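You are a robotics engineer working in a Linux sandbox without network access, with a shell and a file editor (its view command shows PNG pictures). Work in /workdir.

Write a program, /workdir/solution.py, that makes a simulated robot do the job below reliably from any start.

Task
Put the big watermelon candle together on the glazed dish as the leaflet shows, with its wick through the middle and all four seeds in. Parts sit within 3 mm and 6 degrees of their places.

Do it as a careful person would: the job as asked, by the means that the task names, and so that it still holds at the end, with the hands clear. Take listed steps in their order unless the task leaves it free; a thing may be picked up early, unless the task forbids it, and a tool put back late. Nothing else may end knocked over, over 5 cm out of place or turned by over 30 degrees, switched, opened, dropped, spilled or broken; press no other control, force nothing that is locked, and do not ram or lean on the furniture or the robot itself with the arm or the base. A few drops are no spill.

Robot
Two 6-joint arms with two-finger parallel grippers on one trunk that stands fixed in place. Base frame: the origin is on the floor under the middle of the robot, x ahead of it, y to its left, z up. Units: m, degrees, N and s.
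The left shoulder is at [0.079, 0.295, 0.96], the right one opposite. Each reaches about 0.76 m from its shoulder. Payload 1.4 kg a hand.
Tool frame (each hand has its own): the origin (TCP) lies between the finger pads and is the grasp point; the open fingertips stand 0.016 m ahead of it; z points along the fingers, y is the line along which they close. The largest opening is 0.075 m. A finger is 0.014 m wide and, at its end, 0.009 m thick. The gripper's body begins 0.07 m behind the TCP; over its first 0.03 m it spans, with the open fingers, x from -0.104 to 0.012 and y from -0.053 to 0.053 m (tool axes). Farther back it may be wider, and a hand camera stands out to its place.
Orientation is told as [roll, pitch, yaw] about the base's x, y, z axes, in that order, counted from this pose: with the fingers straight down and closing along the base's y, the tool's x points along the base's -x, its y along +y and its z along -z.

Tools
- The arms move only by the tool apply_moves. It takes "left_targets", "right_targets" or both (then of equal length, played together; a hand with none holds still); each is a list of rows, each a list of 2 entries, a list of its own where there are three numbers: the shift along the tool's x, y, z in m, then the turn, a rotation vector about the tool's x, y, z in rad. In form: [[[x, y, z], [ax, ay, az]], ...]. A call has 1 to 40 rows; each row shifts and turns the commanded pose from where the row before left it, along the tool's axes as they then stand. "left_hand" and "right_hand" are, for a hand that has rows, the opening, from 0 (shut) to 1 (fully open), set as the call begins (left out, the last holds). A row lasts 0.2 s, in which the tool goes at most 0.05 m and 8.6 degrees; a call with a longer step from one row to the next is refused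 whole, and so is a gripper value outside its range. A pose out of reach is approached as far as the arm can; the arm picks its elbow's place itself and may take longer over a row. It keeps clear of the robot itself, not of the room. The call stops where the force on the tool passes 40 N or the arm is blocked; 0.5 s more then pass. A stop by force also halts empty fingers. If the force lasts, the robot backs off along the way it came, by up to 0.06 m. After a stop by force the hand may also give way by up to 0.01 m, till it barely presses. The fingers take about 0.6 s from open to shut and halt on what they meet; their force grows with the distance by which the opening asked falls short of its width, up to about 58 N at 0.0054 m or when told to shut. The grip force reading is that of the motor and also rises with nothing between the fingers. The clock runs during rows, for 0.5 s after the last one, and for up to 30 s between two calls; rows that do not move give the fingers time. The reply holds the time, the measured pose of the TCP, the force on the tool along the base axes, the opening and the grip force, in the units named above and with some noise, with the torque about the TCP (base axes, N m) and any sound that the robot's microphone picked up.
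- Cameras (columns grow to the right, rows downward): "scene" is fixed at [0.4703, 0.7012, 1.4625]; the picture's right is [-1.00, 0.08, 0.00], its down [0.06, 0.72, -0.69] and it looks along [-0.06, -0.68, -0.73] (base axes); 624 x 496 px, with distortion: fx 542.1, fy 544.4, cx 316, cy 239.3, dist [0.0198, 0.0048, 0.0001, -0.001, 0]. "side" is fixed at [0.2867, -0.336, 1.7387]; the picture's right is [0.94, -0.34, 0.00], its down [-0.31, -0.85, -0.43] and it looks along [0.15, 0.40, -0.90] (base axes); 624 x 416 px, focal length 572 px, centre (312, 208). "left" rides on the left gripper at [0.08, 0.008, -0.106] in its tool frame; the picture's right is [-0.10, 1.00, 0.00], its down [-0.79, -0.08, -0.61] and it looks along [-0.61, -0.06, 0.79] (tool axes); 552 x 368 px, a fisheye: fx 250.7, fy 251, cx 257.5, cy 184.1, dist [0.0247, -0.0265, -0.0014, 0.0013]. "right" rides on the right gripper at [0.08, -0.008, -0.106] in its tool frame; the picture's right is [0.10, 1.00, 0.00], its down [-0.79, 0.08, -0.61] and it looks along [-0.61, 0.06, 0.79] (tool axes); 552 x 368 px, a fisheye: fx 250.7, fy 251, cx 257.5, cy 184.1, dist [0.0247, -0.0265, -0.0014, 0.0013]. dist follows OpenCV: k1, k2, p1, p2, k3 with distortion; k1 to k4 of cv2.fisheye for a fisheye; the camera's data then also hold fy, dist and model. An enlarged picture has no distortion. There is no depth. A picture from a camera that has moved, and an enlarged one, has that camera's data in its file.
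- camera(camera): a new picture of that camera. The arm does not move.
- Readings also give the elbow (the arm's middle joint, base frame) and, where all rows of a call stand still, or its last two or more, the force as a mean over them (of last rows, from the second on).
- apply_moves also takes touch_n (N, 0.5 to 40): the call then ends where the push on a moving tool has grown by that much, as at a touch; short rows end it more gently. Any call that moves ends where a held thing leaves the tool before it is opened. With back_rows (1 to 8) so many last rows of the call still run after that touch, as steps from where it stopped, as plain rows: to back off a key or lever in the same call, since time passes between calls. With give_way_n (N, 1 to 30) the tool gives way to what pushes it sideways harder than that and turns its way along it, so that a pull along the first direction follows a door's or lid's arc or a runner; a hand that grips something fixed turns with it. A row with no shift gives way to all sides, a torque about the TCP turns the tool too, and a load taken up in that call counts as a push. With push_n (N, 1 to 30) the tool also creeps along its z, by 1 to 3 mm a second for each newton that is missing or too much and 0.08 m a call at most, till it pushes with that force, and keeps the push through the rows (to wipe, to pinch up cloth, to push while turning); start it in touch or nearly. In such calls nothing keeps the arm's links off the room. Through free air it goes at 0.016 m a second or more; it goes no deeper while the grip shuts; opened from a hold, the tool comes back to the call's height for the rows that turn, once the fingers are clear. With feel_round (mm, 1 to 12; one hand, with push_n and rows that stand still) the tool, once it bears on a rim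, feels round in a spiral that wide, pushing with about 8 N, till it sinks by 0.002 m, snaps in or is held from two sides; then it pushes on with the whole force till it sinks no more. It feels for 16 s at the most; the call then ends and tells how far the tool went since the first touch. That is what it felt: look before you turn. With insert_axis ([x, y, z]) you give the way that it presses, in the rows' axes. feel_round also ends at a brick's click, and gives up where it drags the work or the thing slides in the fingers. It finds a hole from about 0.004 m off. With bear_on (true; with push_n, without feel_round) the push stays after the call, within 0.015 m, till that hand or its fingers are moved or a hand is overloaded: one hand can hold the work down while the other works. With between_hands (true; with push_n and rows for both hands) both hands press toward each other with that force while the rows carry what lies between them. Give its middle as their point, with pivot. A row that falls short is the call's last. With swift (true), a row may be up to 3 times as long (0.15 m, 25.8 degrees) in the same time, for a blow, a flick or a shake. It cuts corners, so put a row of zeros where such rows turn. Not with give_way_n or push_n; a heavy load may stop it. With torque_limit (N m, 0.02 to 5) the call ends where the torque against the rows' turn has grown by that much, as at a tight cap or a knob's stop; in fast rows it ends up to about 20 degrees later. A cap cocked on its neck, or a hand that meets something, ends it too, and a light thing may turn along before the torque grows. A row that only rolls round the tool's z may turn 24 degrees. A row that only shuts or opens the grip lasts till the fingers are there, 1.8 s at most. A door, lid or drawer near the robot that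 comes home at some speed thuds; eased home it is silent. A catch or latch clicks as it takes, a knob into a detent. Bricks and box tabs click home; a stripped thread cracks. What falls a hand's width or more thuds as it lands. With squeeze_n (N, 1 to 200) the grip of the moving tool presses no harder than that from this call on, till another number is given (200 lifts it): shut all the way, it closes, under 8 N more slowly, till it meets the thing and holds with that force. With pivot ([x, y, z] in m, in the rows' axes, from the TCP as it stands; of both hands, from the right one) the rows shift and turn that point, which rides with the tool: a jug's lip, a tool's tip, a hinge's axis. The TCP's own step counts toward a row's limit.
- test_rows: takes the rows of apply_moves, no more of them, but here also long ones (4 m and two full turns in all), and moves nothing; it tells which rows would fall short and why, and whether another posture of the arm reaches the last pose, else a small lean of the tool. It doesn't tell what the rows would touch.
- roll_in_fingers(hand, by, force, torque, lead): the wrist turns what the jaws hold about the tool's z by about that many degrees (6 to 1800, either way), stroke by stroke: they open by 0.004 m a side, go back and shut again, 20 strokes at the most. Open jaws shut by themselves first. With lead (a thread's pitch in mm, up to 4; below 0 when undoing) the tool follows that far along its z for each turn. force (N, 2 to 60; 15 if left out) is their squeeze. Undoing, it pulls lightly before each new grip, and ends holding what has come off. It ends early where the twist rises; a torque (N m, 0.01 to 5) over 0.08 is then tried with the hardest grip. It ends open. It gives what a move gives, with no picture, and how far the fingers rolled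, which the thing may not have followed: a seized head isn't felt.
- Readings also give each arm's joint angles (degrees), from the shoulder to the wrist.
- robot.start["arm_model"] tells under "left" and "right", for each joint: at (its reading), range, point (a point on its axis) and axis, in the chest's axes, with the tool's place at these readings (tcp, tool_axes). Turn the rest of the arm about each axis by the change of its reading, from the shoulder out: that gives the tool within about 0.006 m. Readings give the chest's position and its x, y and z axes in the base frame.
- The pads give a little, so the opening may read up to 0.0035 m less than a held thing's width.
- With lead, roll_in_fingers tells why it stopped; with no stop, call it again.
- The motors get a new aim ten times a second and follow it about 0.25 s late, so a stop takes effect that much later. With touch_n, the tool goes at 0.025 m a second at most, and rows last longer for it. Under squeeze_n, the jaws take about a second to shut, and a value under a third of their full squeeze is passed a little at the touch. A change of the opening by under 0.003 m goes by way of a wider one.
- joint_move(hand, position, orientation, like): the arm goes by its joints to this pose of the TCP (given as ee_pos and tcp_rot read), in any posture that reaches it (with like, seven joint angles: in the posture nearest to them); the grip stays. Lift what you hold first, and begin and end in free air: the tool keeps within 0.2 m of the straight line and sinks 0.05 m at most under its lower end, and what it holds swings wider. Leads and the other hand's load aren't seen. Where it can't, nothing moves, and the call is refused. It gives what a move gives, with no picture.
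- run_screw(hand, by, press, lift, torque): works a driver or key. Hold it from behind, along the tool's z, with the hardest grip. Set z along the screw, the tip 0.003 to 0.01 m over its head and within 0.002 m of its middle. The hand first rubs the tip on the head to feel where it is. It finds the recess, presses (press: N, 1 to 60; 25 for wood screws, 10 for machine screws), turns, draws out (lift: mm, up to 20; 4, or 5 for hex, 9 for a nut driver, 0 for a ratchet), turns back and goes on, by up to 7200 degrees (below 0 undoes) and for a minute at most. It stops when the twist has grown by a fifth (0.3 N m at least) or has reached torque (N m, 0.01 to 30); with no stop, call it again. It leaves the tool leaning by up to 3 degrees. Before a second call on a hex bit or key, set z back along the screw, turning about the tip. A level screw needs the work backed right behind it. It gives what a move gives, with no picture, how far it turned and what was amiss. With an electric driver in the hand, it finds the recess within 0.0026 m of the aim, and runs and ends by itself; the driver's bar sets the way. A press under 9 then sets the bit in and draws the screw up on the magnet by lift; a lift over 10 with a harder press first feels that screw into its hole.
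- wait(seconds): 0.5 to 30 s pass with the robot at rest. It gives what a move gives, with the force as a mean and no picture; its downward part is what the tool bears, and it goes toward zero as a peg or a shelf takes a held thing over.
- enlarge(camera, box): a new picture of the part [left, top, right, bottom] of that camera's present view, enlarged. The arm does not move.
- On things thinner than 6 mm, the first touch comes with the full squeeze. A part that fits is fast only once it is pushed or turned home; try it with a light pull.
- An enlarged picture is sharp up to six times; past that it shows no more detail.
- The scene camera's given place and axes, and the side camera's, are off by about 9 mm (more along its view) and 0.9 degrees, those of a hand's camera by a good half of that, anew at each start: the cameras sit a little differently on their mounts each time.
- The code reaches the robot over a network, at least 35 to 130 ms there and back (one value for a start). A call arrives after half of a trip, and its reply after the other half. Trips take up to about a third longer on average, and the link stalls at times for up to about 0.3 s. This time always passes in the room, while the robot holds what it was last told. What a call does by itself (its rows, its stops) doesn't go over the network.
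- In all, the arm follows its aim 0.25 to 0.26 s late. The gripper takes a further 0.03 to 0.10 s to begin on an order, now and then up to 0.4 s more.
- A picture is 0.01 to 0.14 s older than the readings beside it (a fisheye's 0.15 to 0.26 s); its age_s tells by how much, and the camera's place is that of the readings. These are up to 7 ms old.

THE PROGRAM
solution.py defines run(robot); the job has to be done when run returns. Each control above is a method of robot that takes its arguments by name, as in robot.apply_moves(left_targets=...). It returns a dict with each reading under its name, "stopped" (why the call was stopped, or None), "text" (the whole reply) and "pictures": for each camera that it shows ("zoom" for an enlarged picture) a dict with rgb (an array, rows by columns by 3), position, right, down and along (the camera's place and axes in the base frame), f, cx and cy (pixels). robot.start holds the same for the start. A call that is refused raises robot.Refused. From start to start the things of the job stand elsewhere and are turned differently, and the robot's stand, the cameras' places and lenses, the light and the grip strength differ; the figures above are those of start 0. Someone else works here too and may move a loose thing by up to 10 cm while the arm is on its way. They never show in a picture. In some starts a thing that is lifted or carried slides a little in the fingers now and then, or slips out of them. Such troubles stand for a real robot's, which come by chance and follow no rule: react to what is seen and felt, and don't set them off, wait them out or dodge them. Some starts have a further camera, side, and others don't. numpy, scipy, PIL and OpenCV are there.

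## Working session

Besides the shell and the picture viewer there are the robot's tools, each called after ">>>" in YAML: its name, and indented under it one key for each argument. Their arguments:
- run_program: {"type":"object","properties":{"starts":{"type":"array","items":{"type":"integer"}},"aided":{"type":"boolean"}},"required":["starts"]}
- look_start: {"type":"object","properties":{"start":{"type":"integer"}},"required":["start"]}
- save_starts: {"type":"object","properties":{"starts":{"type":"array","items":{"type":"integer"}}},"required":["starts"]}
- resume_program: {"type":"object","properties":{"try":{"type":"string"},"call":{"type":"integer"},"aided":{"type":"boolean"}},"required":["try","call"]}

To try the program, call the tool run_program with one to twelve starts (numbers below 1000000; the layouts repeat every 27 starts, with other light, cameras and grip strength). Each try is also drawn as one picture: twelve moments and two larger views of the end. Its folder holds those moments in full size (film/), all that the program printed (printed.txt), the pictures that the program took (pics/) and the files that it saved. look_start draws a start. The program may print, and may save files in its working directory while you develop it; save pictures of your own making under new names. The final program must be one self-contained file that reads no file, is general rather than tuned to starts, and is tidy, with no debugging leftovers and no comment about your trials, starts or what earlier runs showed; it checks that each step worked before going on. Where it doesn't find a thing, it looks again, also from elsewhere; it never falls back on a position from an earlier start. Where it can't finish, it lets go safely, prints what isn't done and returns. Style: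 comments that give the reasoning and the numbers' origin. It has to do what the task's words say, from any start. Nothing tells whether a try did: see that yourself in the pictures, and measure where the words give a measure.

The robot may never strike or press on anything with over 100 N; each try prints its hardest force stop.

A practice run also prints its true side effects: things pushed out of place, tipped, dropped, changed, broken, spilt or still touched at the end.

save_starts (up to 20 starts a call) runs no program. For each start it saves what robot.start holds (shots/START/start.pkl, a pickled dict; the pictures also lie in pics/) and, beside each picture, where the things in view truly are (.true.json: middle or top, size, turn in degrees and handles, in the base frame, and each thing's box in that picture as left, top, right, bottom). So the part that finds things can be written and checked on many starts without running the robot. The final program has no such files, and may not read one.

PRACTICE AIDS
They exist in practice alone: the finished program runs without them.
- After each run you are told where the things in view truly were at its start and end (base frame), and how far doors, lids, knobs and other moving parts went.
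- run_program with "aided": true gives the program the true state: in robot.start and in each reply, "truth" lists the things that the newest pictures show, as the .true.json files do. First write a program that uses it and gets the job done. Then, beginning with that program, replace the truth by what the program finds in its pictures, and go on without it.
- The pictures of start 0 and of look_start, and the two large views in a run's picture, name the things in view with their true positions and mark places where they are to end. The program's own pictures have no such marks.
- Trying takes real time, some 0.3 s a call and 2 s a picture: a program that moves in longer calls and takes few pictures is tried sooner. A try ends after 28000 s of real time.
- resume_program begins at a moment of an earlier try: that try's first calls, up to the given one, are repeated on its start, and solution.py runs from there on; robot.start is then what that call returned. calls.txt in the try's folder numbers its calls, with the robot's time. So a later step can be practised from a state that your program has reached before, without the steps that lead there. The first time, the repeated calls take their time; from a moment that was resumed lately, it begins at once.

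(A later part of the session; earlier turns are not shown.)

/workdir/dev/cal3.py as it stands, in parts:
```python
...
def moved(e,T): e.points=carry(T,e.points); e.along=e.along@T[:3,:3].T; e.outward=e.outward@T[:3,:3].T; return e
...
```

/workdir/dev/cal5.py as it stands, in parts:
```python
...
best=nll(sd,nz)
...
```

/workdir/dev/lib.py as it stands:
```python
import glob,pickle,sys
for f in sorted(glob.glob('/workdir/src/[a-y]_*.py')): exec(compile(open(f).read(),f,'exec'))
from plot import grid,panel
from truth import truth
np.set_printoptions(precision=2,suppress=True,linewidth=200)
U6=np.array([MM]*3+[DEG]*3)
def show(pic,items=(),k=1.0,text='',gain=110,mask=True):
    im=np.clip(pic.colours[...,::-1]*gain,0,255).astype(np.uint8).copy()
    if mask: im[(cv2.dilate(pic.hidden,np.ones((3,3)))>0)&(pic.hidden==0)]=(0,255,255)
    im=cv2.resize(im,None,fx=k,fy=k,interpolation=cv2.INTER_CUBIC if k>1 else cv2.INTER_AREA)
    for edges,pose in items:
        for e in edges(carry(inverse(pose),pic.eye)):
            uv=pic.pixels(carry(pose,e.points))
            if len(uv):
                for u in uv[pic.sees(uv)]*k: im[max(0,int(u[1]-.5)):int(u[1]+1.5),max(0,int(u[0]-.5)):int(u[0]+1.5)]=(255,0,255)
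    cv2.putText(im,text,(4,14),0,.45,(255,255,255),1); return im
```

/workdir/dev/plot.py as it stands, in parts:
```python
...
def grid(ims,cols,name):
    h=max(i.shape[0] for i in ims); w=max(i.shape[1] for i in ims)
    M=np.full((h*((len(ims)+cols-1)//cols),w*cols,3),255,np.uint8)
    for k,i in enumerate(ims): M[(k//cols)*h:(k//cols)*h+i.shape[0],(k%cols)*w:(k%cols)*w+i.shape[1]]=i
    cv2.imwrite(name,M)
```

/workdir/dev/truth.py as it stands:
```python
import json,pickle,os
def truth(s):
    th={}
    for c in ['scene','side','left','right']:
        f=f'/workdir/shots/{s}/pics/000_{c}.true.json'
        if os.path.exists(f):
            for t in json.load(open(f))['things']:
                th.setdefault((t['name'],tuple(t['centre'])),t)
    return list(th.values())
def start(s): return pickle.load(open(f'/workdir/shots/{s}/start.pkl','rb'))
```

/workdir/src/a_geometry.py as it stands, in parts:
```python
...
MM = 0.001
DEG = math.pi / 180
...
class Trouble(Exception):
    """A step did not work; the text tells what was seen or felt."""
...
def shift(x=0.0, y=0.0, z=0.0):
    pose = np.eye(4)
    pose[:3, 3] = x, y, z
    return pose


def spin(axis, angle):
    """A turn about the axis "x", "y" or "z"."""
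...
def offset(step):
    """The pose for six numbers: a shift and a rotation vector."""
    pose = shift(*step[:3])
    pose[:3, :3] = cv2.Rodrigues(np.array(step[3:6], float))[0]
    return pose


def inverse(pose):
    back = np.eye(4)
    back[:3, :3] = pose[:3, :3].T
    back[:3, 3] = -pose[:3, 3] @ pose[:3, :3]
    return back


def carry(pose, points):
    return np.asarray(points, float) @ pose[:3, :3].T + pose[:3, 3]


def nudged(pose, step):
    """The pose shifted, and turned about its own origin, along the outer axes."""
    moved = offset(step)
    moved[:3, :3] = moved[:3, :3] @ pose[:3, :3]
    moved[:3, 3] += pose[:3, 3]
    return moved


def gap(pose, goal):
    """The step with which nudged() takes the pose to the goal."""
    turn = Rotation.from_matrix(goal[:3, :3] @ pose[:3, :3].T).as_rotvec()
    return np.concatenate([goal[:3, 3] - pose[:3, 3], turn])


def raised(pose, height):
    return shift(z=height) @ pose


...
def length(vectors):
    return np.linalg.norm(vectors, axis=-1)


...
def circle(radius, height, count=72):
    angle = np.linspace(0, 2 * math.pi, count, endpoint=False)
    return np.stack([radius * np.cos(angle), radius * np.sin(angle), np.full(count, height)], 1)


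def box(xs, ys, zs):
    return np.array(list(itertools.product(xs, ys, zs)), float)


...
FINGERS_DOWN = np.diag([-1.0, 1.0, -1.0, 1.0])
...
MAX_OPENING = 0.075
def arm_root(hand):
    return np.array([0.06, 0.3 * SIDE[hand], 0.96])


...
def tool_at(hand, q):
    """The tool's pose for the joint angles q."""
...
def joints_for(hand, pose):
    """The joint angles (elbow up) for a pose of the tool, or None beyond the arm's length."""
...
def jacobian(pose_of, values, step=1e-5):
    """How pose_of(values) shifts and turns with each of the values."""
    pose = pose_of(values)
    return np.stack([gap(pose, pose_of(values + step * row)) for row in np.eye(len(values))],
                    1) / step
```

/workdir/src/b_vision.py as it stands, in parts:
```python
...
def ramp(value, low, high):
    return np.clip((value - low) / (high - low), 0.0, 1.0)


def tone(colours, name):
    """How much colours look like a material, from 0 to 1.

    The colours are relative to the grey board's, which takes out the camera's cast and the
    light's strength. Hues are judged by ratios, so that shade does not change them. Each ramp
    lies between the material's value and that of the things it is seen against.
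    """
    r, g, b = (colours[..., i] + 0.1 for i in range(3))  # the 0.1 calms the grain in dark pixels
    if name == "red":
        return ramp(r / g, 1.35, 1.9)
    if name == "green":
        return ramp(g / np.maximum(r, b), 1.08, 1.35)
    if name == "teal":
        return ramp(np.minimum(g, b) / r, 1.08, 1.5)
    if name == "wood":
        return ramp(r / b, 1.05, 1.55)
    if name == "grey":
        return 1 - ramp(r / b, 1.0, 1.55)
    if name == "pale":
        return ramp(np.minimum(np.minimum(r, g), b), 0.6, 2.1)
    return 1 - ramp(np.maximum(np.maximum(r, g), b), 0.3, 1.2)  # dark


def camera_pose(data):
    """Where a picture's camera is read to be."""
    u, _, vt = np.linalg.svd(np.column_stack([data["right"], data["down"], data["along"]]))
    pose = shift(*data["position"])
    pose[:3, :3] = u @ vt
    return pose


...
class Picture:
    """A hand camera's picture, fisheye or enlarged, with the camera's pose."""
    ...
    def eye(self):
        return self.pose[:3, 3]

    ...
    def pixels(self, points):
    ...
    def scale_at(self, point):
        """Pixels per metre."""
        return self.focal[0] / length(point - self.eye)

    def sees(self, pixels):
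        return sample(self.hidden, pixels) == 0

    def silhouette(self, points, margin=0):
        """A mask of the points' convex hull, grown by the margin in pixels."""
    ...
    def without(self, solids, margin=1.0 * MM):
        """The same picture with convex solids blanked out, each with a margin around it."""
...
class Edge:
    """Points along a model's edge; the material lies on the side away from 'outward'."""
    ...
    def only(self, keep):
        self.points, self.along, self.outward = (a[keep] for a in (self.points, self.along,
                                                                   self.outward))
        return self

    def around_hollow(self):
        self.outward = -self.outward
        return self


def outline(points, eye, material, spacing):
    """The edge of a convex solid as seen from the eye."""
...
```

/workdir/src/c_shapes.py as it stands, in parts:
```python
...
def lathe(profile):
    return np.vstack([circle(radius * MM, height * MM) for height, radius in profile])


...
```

View /tmp/m.png

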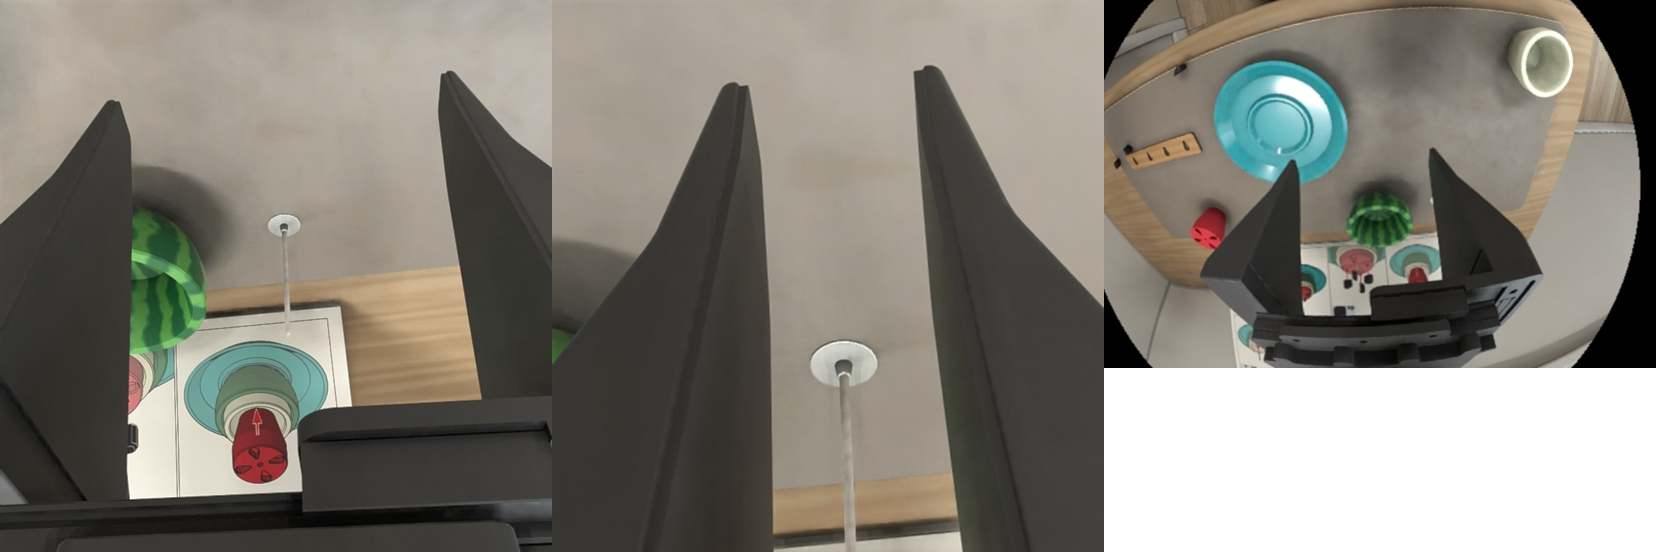

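```bash
cd /workdir/dev
cat > col.py <<'E'
from lib import *
R=pickle.load(open('cal3.pkl','rb'))
PR={'rind':[(0,28.2),(13,38.4),(30,44),(44,44)],'pith':[(0,25.3),(35.7,36.5),(48,35.7)],'heart':[(0,19.2),(34,28.5),(53.5,27.7)],'seed':[(1,3),(15,3)],'wick':[(0,7),(.5,7)],'dish':[(10,60),(19,70)]}
H={'rind':.044,'pith':.048,'heart':.0535,'seed':.016,'wick':.068,'dish':.02}
out={k:[] for k in PR}; ims={k:[] for k in PR}
for s,(B,o) in R.items():
    for t in truth(s):
        k=[k for k in PR if k in t['name']]
        if not k: continue
        k=k[0]; c=np.array(t['centre'])-[0,0,H[k]/2]; P=lathe(PR[k])+c; best=[]
        for h in o:
            for p,su,n,g,q in o[h][3]:
                uv=p.pixels(P)
                if su>.7 and p.sees(uv).all() and length(c-p.eye)<.36:
                    if t['tilt']<5: out[k].append(p.colours[p.silhouette(P)>0][::3])
                    best.append((length(c-p.eye),p,p.pixels(np.array(t['centre']))))
        best.sort(key=lambda b:b[0])
        for d,p,uv in best[:2 if k=='wick' else 1]:
            w={'wick':80,'seed':40}.get(k,130); ims[k].append(cv2.resize(cv2.getRectSubPix(show(p,gain=140,mask=False),(w,w),tuple(map(float,uv))),(160,160),interpolation=cv2.INTER_CUBIC))
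for k,v in out.items():
    C=np.vstack(v); r,g,b=(C+.1).T
    print(k,len(C),*[f'{n} {np.percentile(x,[5,25,50,75,95])}' for n,x in (('g',g),('r/g',r/g),('g/b',g/b))])
grid(ims['wick'][:20]+ims['pith'][:10]+ims['seed'][:10],10,'/tmp/m.png')
E
python3 col.py
```

```text
rind 37098 g [0.45 0.62 0.8  0.99 1.35] r/g [0.45 0.56 0.62 0.7  0.82] g/b [1.06 1.23 1.42 1.59 1.75]
pith 54316 g [0.82 1.05 1.26 1.63 2.  ] r/g [0.94 0.96 0.97 0.99 1.03] g/b [0.94 0.99 1.03 1.07 1.11]
heart 23815 g [0.25 0.38 0.52 0.63 0.8 ] r/g [1.6  2.14 2.49 2.74 3.2 ] g/b [0.81 0.83 0.85 0.88 1.  ]
seed 4462 g [0.21 0.28 0.4  0.55 0.77] r/g [0.97 1.   1.03 1.06 1.13] g/b [0.93 0.96 1.   1.04 1.14]
wick 1352 g [0.85 1.13 1.3  1.57 2.03] r/g [0.92 0.95 0.97 0.99 1.03] g/b [0.88 0.91 0.93 0.95 0.98]
dish 31016 g [0.95 1.18 1.32 1.44 1.58] r/g [0.32 0.39 0.44 0.48 0.59] g/b [0.85 0.86 0.86 0.87 0.88]
```

View /tmp/m.png

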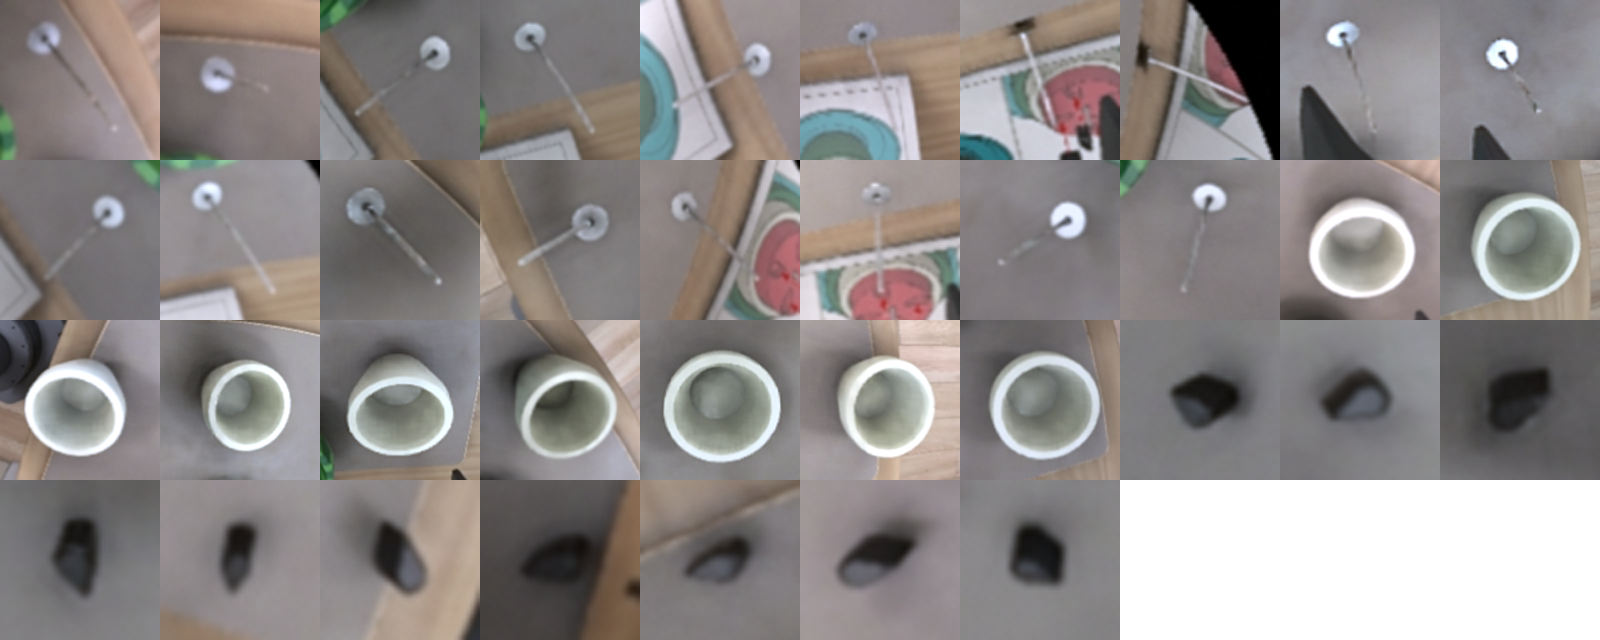

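```bash
cd /workdir/src && python3 - <<'E'
s=open('b_vision.py').read()
s=s.replace('''        return ramp(g / np.maximum(r, b), 1.08, 1.35)
''','''        return np.minimum(ramp(g / r, 1.1, 1.45), ramp(g / b, 0.92, 1.08))
''').replace('''    if name == "pale":
''','''    if name == "lit red":
        return ramp(r, 0.5, 2.0)
    if name == "pale":
''')
s=s.replace('''    def around_hollow(self):
''','''    def moved(self, pose):
        self.points = carry(pose, self.points)
        self.along, self.outward = (way @ pose[:3, :3].T for way in (self.along, self.outward))
        return self

    def around_hollow(self):
''')
open('b_vision.py','w').write(s)
E
cat > c_shapes.py <<'E'
# ---------------------------------------------------------------------------------------------
# Shapes. Sizes were measured on enlarged pictures; tables are in millimetres.
# ---------------------------------------------------------------------------------------------

TABLE_TOP, BOARD_TOP = 0.730, 0.739
# The following are counted from the middle of the board's top; the board is square to the robot.
BOARD_HALF = np.array([0.155, 0.350])
DISH_ON_BOARD = np.array([-0.050, 0.0, 0.0])
RACK_SOLID = box((-0.066, -0.034), (-0.307, -0.127), (0.0, 0.005))
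TABLE_NEAR, TABLE_RIGHT, TABLE_LEFT = -0.183, -0.610, 0.415  # a wall stands at the right end
LEAFLET_FOOT, LEAFLET_HALF, LEAFLET_SLOPE = 0.195, 0.28, 54 * DEG  # the half includes its play

# One finger's outline as the hand's camera sees it (tool axes, y from the pad outward): down its
# back to the tip, across the tip, and up the front edge of the pad.
FINGER_LINE = np.array([[5.9, 19.9, -40.1], [6.0, 8.2, -12.5], [5.8, 7.6, -9.9], [5.7, 3.0, 15.8],
                        [6.2, 1.9, 16.0], [5.3, 0, 16.1], [-6.2, 0, 15.9], [-29.7, 0, -15.2]]) * MM
# Cuts through a finger from the tip up: z, its front and back x, and its thickness.
FINGER_CUTS = np.array([[16.1, -6.2, 6.1, 3.0], [-11, -26.5, 6.1, 7.8], [-66, -68, 6.5, 32]]) * MM
FINGER_TIP, TIP_HALF_WIDTH = 16 * MM, 6.2 * MM
GRIPPER_BODY = box((-0.104, 0.012), (-0.053, 0.053), (-0.100, -0.070))


def finger_edges(eye):
    """The edges of the fully open fingers."""
    edges = []
    for side in (1, -1):
        line = (FINGER_LINE + [0, MAX_OPENING / 2, 0]) * [1, side, 1]
        inside = np.array([0.006, side * MAX_OPENING / 2, -0.02])
        edges.append(Edge(line[:6], inside - [0, side * 2 * MM, 0], "dark", 0.7 * MM, False))
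        edges.append(Edge(line[5:], inside + [0, side * 10 * MM, 0], "dark", 1.5 * MM, False))
    return edges


def gripper_solids(opening):
    """Convex pieces of the gripper that stand in the camera's view."""
    cuts = [box((front, back), (opening / 2, opening / 2 + thick), (z,))
            for z, front, back, thick in FINGER_CUTS]
    return [GRIPPER_BODY] + [np.vstack(cuts[i:i + 2]) * [1, side, 1]
                             for i in (0, 1) for side in (1, -1)]


def gripper_balls(opening):
    """Balls that cover the gripper, its camera and the wrist: middles and radii."""
    finger = [(x, thick, z, thick) for z, thick, xs in (
        (13.5, 2.5, (-5, 0, 5)), (6, 4, (-10, -3, 3)), (-8, 6, (-20, -9, 2)),
        (-25, 10, (-32, -16, 0)), (-48, 16, (-48, -26, -4))) for x in xs]
    finger = np.array(finger) * MM + [0, opening / 2, 0, 0]
    body = [(x, y, -86, 25) for x in (-88, -60, -32, -4) for y in (-38, 0, 38)]
    body += [(87, 0, -118, 28), (40, 0, -115, 25), (-44, 0, -130, 48), (-44, 0, -185, 55)]
    balls = np.vstack([finger, finger * [1, -1, 1, 1], np.array(body) * MM])
    return balls[:, :3], balls[:, 3]


def lathe(profile):
    return np.vstack([circle(radius * MM, height * MM) for height, radius in profile])


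def ring(radius, height, material, spacing=2.5 * MM):
    return Edge(circle(radius * MM, height * MM), [0, 0, height * MM], material, spacing)


class Shape:
    """A part's form in its own frame, whose origin is the middle of its underside.

    The fingertips reach 'depth' under its top: a little less than it will stand out of the
    candle, so that they stay clear when it goes in. 'seat' is the height of its underside in
    the part that it goes on.
    """

    is_round = True

    def __init__(self, name, material, solid, depth=0.0, seat=0.0):
        self.name, self.material, self.solid = name, material, solid
        self.depth, self.seat = depth * MM, seat * MM
        self.height, self.radius = solid[:, 2].max(), length(solid[:, :2]).max()
        self.middle = np.array([0, 0, self.height / 2])

    def edges(self, eye):
        return [outline(self.solid, eye, self.material, self.radius / 14)]

    def grips(self, closing):
        """Where fingers that close along this way across the axis hold it, and how wide it is."""
        return [(np.zeros(3), 2 * self.radius)]


class Shell(Shape):
    """A bowl too wide for the gripper, so it is held by the rim."""

    def __init__(self, name, material, profile, hollow, depth, seat):
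        super().__init__(name, material, lathe(profile), depth, seat)
        self.hollow = hollow * MM

    def grips(self, closing):
        return [(side * closing * (self.radius + self.hollow) / 2, self.radius - self.hollow)
                for side in (1, -1)]


class Pith(Shell):
    def edges(self, eye):
        """Its flank is as grey as the board, but its rim stands out on both sides."""
        if eye[2] < self.height + 0.01:
            return super().edges(eye)
        return [ring(36.2, 47.7, "pale"), ring(30.7, 47.7, "pale").around_hollow()]


def mirrored(half, height):
    """A closed outline from the corners on its +y side."""
    half = np.array([(x, y, height) for x, y in half])
    return np.vstack([half, half[::-1] * [1, -1, 1]]) * MM


class Heart(Shape):
    POCKET = mirrored([(9.7, 1.6), (19.7, 5.4), (23.8, 5.4), (27.0, 2.2)], 53.5)
    POCKET_RADIUS = 18.35 * MM

    def pocket_edges(self, eye):
        return [Edge(self.POCKET, self.POCKET.mean(0), "lit red", 1.5 * MM).around_hollow()
                .moved(spin("z", k * math.pi / 2)) for k in range(4)]


class Wick(Shape):
    STICK, DISC = 1.25 * MM, 9 * MM  # radii

    def edges(self, eye):
        stick = outline(lathe([(8, 1.25), (68, 1.25)]), eye, "pale", 2 * MM)
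        return [ring(9, 0.6, "pale", 1.2 * MM), stick.only(stick.points[:, 2] > 0.012)]

    def grips(self, closing):
        return [(np.zeros(3), 2 * self.STICK)]


class Seed(Shape):
    """A drop-shaped prism; x points to its tip, and it has two parallel flats behind its middle."""

    is_round = False
    FLATS = np.array([-2.8 * MM, 0, 0])

    def edges(self, eye):
        return [outline(self.solid, eye, "dark", 0.5 * MM)]

    def grips(self, closing):
        across = self.solid @ closing
        middle = self.FLATS if abs(closing[1]) > 0.95 else closing * (across.max() + across.min()) / 2
        return [(middle, np.ptp(across))]


SEED_FLANK = [(7.35, 0.6), (-1.7, 4.0), (-5.0, 4.0), (-7.35, 1.66)]
SEED_FACE = [(6.45, 0.1), (-1.85, 3.1), (-4.65, 3.1), (-6.45, 1.3)]  # inside the chamfer

DISH = Shape("dish", "teal", lathe([(1, 60), (19.5, 78), (21, 75)]))
RIND = Shell("rind", "green", [(0, 28.2), (4, 31.5), (8, 35.4), (13, 38.4), (18, 40.7), (24, 43),
                               (30, 44), (36, 45), (43, 45), (44, 44)], 38.5, 10, 9.5)
PITH = Pith("pith", "pale", [(0, 25.3), (35.7, 36.5), (47, 36.5), (48, 35.7)], 30.7, 8, 5.5)
WICK = Wick("wick", "pale", lathe([(0, 9), (0.6, 9), (68, 1.25)]), 14, 5.0)
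HEART = Heart("heart", "red", lathe([(0, 19.2), (34, 28.5), (52.6, 28.5), (53.5, 27.7)]), 9.5, 6.0)
SEED = Seed("seed", "dark", np.vstack([mirrored(SEED_FACE, 0), mirrored(SEED_FLANK, 0.9),
                                       mirrored(SEED_FLANK, 15.1), mirrored(SEED_FACE, 16)]), 8, 47.5)


def board_edges(eye):
    """The landmarks for the calibration: the board's rim and the rack on it."""
    edges = []
    half = BOARD_HALF - 0.5 * MM  # the top edge is eased
    for axis, side in itertools.product((0, 1), (1, -1)):
        ends = np.zeros((2, 3))
        ends[:, axis] = side * half[axis]
        ends[:, 1 - axis] = np.array([1, -1]) * (half[1 - axis] - 0.02)  # short of the corners
        edges.append(Edge(ends, np.zeros(3), "grey", 7 * MM, False))
    return edges + [outline(RACK_SOLID, eye, "wood", 8 * MM)]
E
cat > d_arm.py <<'E'
# ---------------------------------------------------------------------------------------------
# An arm: its true pose from its readings, and moves that make up for its joints' friction
# ---------------------------------------------------------------------------------------------

class Calibration:
    """Learns from pictures of the board how an arm's true pose differs from the one read.

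    The unknowns are the six joints' zeros, the shoulder's pose, the tool's pose on the wrist,
    and how much each joint sags as it turns. USUAL and SPREAD are their means and standard
    deviations on this kind of robot.
    """

    UNITS = np.array([DEG] * 6 + ([MM] * 3 + [DEG] * 3) * 2 + [0.01] * 6)
    USUAL = UNITS * [0, 0, 0.5, 0, 0, 0, 0, 0, -7.6, 0, -0.95, 0, -1.1, 0, -4.5, 0, -0.15, 0,
                     -0.12, 0, -0.68, -0.77, -1.06, 0]
    SPREAD = UNITS * [1, 1, 1, 2.8, 2.8, 3.2, 25, 25, 6, 0.4, 0.5, 0.2, 0.8, 0.8, 0.6, 0.15, 0.15,
                      0.2, 0.2, 0.3, 0.3, 0.3, 0.3, 0.2]
    USUAL_JOINTS = np.array([0, 0.6, 1.3, 1.0, 0, 0])  # the sag is counted from here
    LEFT_OVER = np.array([0.45 * MM] * 3 + [0.08 * DEG] * 3)  # what the unknowns don't explain

    def __init__(self, hand, mount):
        self.hand, self.mount = hand, mount
        self.sights = []
        self.errors, self.covariance = self.USUAL, np.diag(self.SPREAD ** 2)
        self.terms = self._terms(self.errors)

    def _terms(self, errors):
        root = shift(*arm_root(self.hand))
        return (errors[:6] - errors[18:] * self.USUAL_JOINTS, 1 + errors[18:],
                root @ offset(errors[6:12]) @ inverse(root), offset(errors[12:18]))

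    def tool(self, q, errors=None):
        zeros, gains, shoulder, wrist = self.terms if errors is None else self._terms(errors)
        return shoulder @ tool_at(self.hand, q * gains + zeros) @ wrist

    def joints(self, tool):
        zeros, gains, shoulder, wrist = self.terms
        q = joints_for(self.hand, inverse(shoulder) @ tool @ inverse(wrist))
        return None if q is None else (q - zeros) / gains

    def _linear(self, q):
        """How the camera's pose goes with the unknowns, and its covariance beyond them."""
        slopes = jacobian(lambda errors: self.tool(q, errors) @ self.mount, self.errors)
        lever = np.eye(6)
        lever[:3, 3:] = np.cross(np.eye(3), self.tool(q)[:3, :3] @ self.mount[:3, 3]).T
        return slopes, lever @ np.diag(self.LEFT_OVER ** 2) @ lever.T

    def doubt(self, q):
        """The covariance of the camera's pose at these readings."""
        slopes, noise = self._linear(q)
        return slopes @ self.covariance @ slopes.T + noise

    def add(self, q, camera, information):
        """Takes in that the camera was seen to be at this pose; odd sights come to count less."""
        self.sights.append((q, camera, information))
        linear = [self._linear(sight[0]) for sight in self.sights]
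        for round_no in range(3):
            weight = np.diag(self.SPREAD ** -2)
            pull = weight @ (self.USUAL - self.errors)
            for (q, camera, information), (slopes, noise) in zip(self.sights, linear):
                miss = gap(self.tool(q) @ self.mount, camera)
                trust = information @ np.linalg.inv(np.eye(6) + noise @ information)
                if round_no:
                    trust = trust / (1 + miss @ trust @ miss / 30)
                weight = weight + slopes.T @ trust @ slopes
                pull = pull + slopes.T @ trust @ miss
            self.covariance = np.linalg.inv(weight)
            self.errors = self.errors + self.covariance @ pull
            self.terms = self._terms(self.errors)


class Arm:
    # A joint moves only while its command leads it by so much, upward or downward (friction
    # over stiffness), and then comes to rest with this scatter.
    LEADS = np.array([[0.5, 1.35, 0.95, 1.1, 1.0, 0.8], [-0.5, -1.9, -1.1, -1.3, -1.0, -0.8]]) * DEG
    SCATTER = np.array([0.12, 0.2, 0.25, 0.22, 0.12, 0.15]) * DEG
    BACKLASH = np.array([0.03, 0.0, 0.0, 0.07, 0.06, 0.04]) * DEG  # to either side
    JOINT_SETS = [list(joints) for count in range(1, 7)
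                  for joints in itertools.combinations(range(6), count)]

    def __init__(self, robot, hand):
        self.robot, self.hand = robot, hand
        self.aim = self._read_tool(robot.start)  # the commanded pose, from which rows go on
        self.q = joints_for(hand, self.aim)      # the motors' angles
        self.links = self.q                      # the same less the backlash
        self.leads = self.LEADS.copy()
        self.opening = robot.start[hand + "_gripper_width"]
        self.lens = robot.start["pictures"][hand]
        self.calibration = Calibration(hand, inverse(self.aim) @ camera_pose(self.lens))
        self.grey = np.full(3, 135.0)  # the board's colour in this camera
        self.held, self.in_hand = None, None  # the part held, and its pose in the tool's frame

    def _read_tool(self, reply):
        pose = shift(*reply[self.hand + "_ee_pos"])
        pose[:3, :3] = Rotation.from_euler("xyz", reply[self.hand + "_tcp_rot"], True).as_matrix()
        return pose @ FINGERS_DOWN

    @property
    def tool(self):
        return self.calibration.tool(self.links)

    @property
    def camera(self):
        return self.tool @ self.calibration.mount

    # Moving

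    def _call(self, rows, **options):
        reply = self.robot.apply_moves(**{self.hand + "_targets": rows}, **options)
        q = joints_for(self.hand, self._read_tool(reply))
        self.q = self.q if q is None else q
        self.links = np.clip(self.links, self.q - self.BACKLASH, self.q + self.BACKLASH)
        self.opening = reply[self.hand + "_gripper_width"]
        if reply["stopped"]:
            self.aim = self._read_tool(reply)  # after a stop, rows go on from where the tool is
            raise Trouble(f"the {self.hand} arm was stopped: {reply['stopped']}")

    def _command(self, commands):
        """Sends joint commands as rows, within the limits of a row and of a call."""
        poses = [self.aim]
        for q in commands:
            last, pose = poses[-1], tool_at(self.hand, q)
            step = gap(last, pose)
            count = 1 + int(max(length(step[:3]) / 0.048, length(step[3:]) / (8.3 * DEG)))
            poses += [nudged(last, step * k / count) for k in range(1, count + 1)]
        for first in range(1, len(poses), 40):
            rows = []
            for pose in poses[first:first + 40]:
                # Rounded here as the robot would, so that both keep the same aim.
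                step = np.round(gap(np.eye(4), inverse(self.aim) @ pose), 4)
                self.aim = self.aim @ offset(step)
                rows.append([step[:3].tolist(), step[3:].tolist()])
            self._call(rows)

    def follow(self, path, extra=0.0):
        """Goes through joint angles, a row each, leading every joint the way that it turns."""
        slack = self.leads.mean(0)  # a command this far off leaves a joint at rest
        commands = []
        for last, q in zip([self.q] + list(path), path):
            way = np.sign(q - last) * (np.abs(q - last) > 1e-5)
            lead = slack + way * ((self.leads[0] - self.leads[1]) / 2 + extra)
            commands += [q + lead] if commands else [last + lead, q + lead]
        # Two more rows let the arm catch up; then the lead is taken off.
        self._command(commands + commands[-1:] * 2 + [path[-1] + slack])

    def glide(self, goal_q):
        """A move by the joints at some 0.13 m or 28 degrees a second, eased at both ends."""
        start, turns = self.q, goal_q - self.q
        step = gap(tool_at(self.hand, start), tool_at(self.hand, goal_q))
        count = 2 + int(max(length(step[:3]) / 0.026, np.abs(turns).max() / (5.5 * DEG),
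                            length(step[3:]) / (5.5 * DEG)))
        speeds = np.minimum(1.0, 0.4 * np.minimum(np.arange(count), np.arange(count)[::-1]) + 0.4)
        self.follow([start + turns * done for done in np.cumsum(speeds) / speeds.sum()])
        # A long move in free air shows what the leads now are, which a load changes.
        for joint in np.flatnonzero(np.abs(turns) > 1 * DEG):
            miss = np.clip(goal_q[joint] - self.q[joint], -0.5 * DEG, 0.5 * DEG)
            self.leads[int(turns[joint] < 0), joint] += 0.15 * miss

    def joints(self, goal):
        q = self.calibration.joints(goal)
        if q is None:
            raise Trouble(f"the {self.hand} arm does not reach")
        return q

    def miss(self, goal, point, tolerance):
        """How far a point of the tool, and its turn, are off the goal, in tolerances."""
        return gap(self.tool @ shift(*point), goal @ shift(*point)) / tolerance

    def step(self, goal, point, tolerance, extra=0.0):
        """A short, straight move with the joints that promise the least miss.

        Each joint that moves adds its scatter, so those with little to mend are left at rest.
        Gives the joints that were asked to move, and did not.
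        """
        start, wanted = self.q, self.joints(goal) - self.links
        slopes = jacobian(lambda q: self.calibration.tool(q) @ shift(*point), start + wanted)
        slopes /= tolerance[:, None]
        scatter = (self.SCATTER * length(slopes.T)) ** 2
        best, turns = math.inf, None
        for joints in self.JOINT_SETS:
            these = np.linalg.lstsq(slopes[:, joints], slopes @ wanted, rcond=None)[0]
            left = np.sum((slopes[:, joints] @ these - slopes @ wanted) ** 2) + scatter[joints].sum()
            if left < best:
                best, turns = left, np.zeros(6)
                turns[joints] = these
        turns += np.sign(turns) * self.BACKLASH * (turns != 0) + (self.links - start) * (turns != 0)
        count = 1 + int(length(gap(self.tool, goal)[:3]) / (6 * MM))
        self.follow([start + turns * k / count for k in range(1, count + 1)], extra)
        return (turns != 0) & ((self.q - start) * turns < 0.3 * turns ** 2)

    def settle(self, goal, point, tolerance, tries=8):
        """Steps toward the goal till the miss is within the tolerance; tells if it came to be."""
        extra = np.zeros(6)
        for _ in range(tries):
            if length(self.miss(goal, point, tolerance)) < 1:
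                return True
            stuck = self.step(goal, point, tolerance, extra)
            extra = np.minimum((extra + 0.12 * DEG) * stuck, 0.5 * DEG)
        return length(self.miss(goal, point, tolerance)) < 1

    def rise(self, height):
        """Straight up, keeping the joints that hardly take part at rest."""
        self.step(raised(self.tool, height), (0, 0, FINGER_TIP), tolerance_of(0.7, 4, 2))

    def open_to(self, width, squeeze=200.0):
        still = [[0.0] * 3, [0.0] * 3]
        self._call([still] * 3, squeeze_n=squeeze,
                   **{self.hand + "_hand": min(1.0, width / MAX_OPENING)})

    # Seeing

    def _picture(self, data):
        tool = self.tool
        return Picture(data, self.camera, self.grey).without(
            [carry(tool, solid) for solid in gripper_solids(self.opening)], 0.6 * MM)

    def look(self):
        return self._picture(self.robot.camera(camera=self.hand)["pictures"][self.hand])

    def zoom(self, points, margin):
        """An enlarged picture of a square of the view that takes in the points."""
        view = Picture(self.lens, self.camera, self.grey)
        pixels = np.clip(view.pixels(points), 0, view.size)
        low, high = pixels.min(0), pixels.max(0)
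        side = (high - low).max() + 2 * margin * view.scale_at(np.mean(points, 0))
        side = int(np.clip(side, 92, 360))  # at 92 pixels it is enlarged the full six times
        corner = np.clip((low + high - side) / 2, 0, view.size - side).astype(int)
        reply = self.robot.enlarge(camera=self.hand, box=corner.tolist() + (corner + side).tolist())
        return self._picture(reply["pictures"]["zoom"])


def tolerance_of(across, height, turn):
    """Six tolerances or standard deviations from millimetres and degrees."""
    return np.array([across * MM] * 2 + [height * MM] + [turn * DEG] * 3)
E
```

```text
(no output)
```

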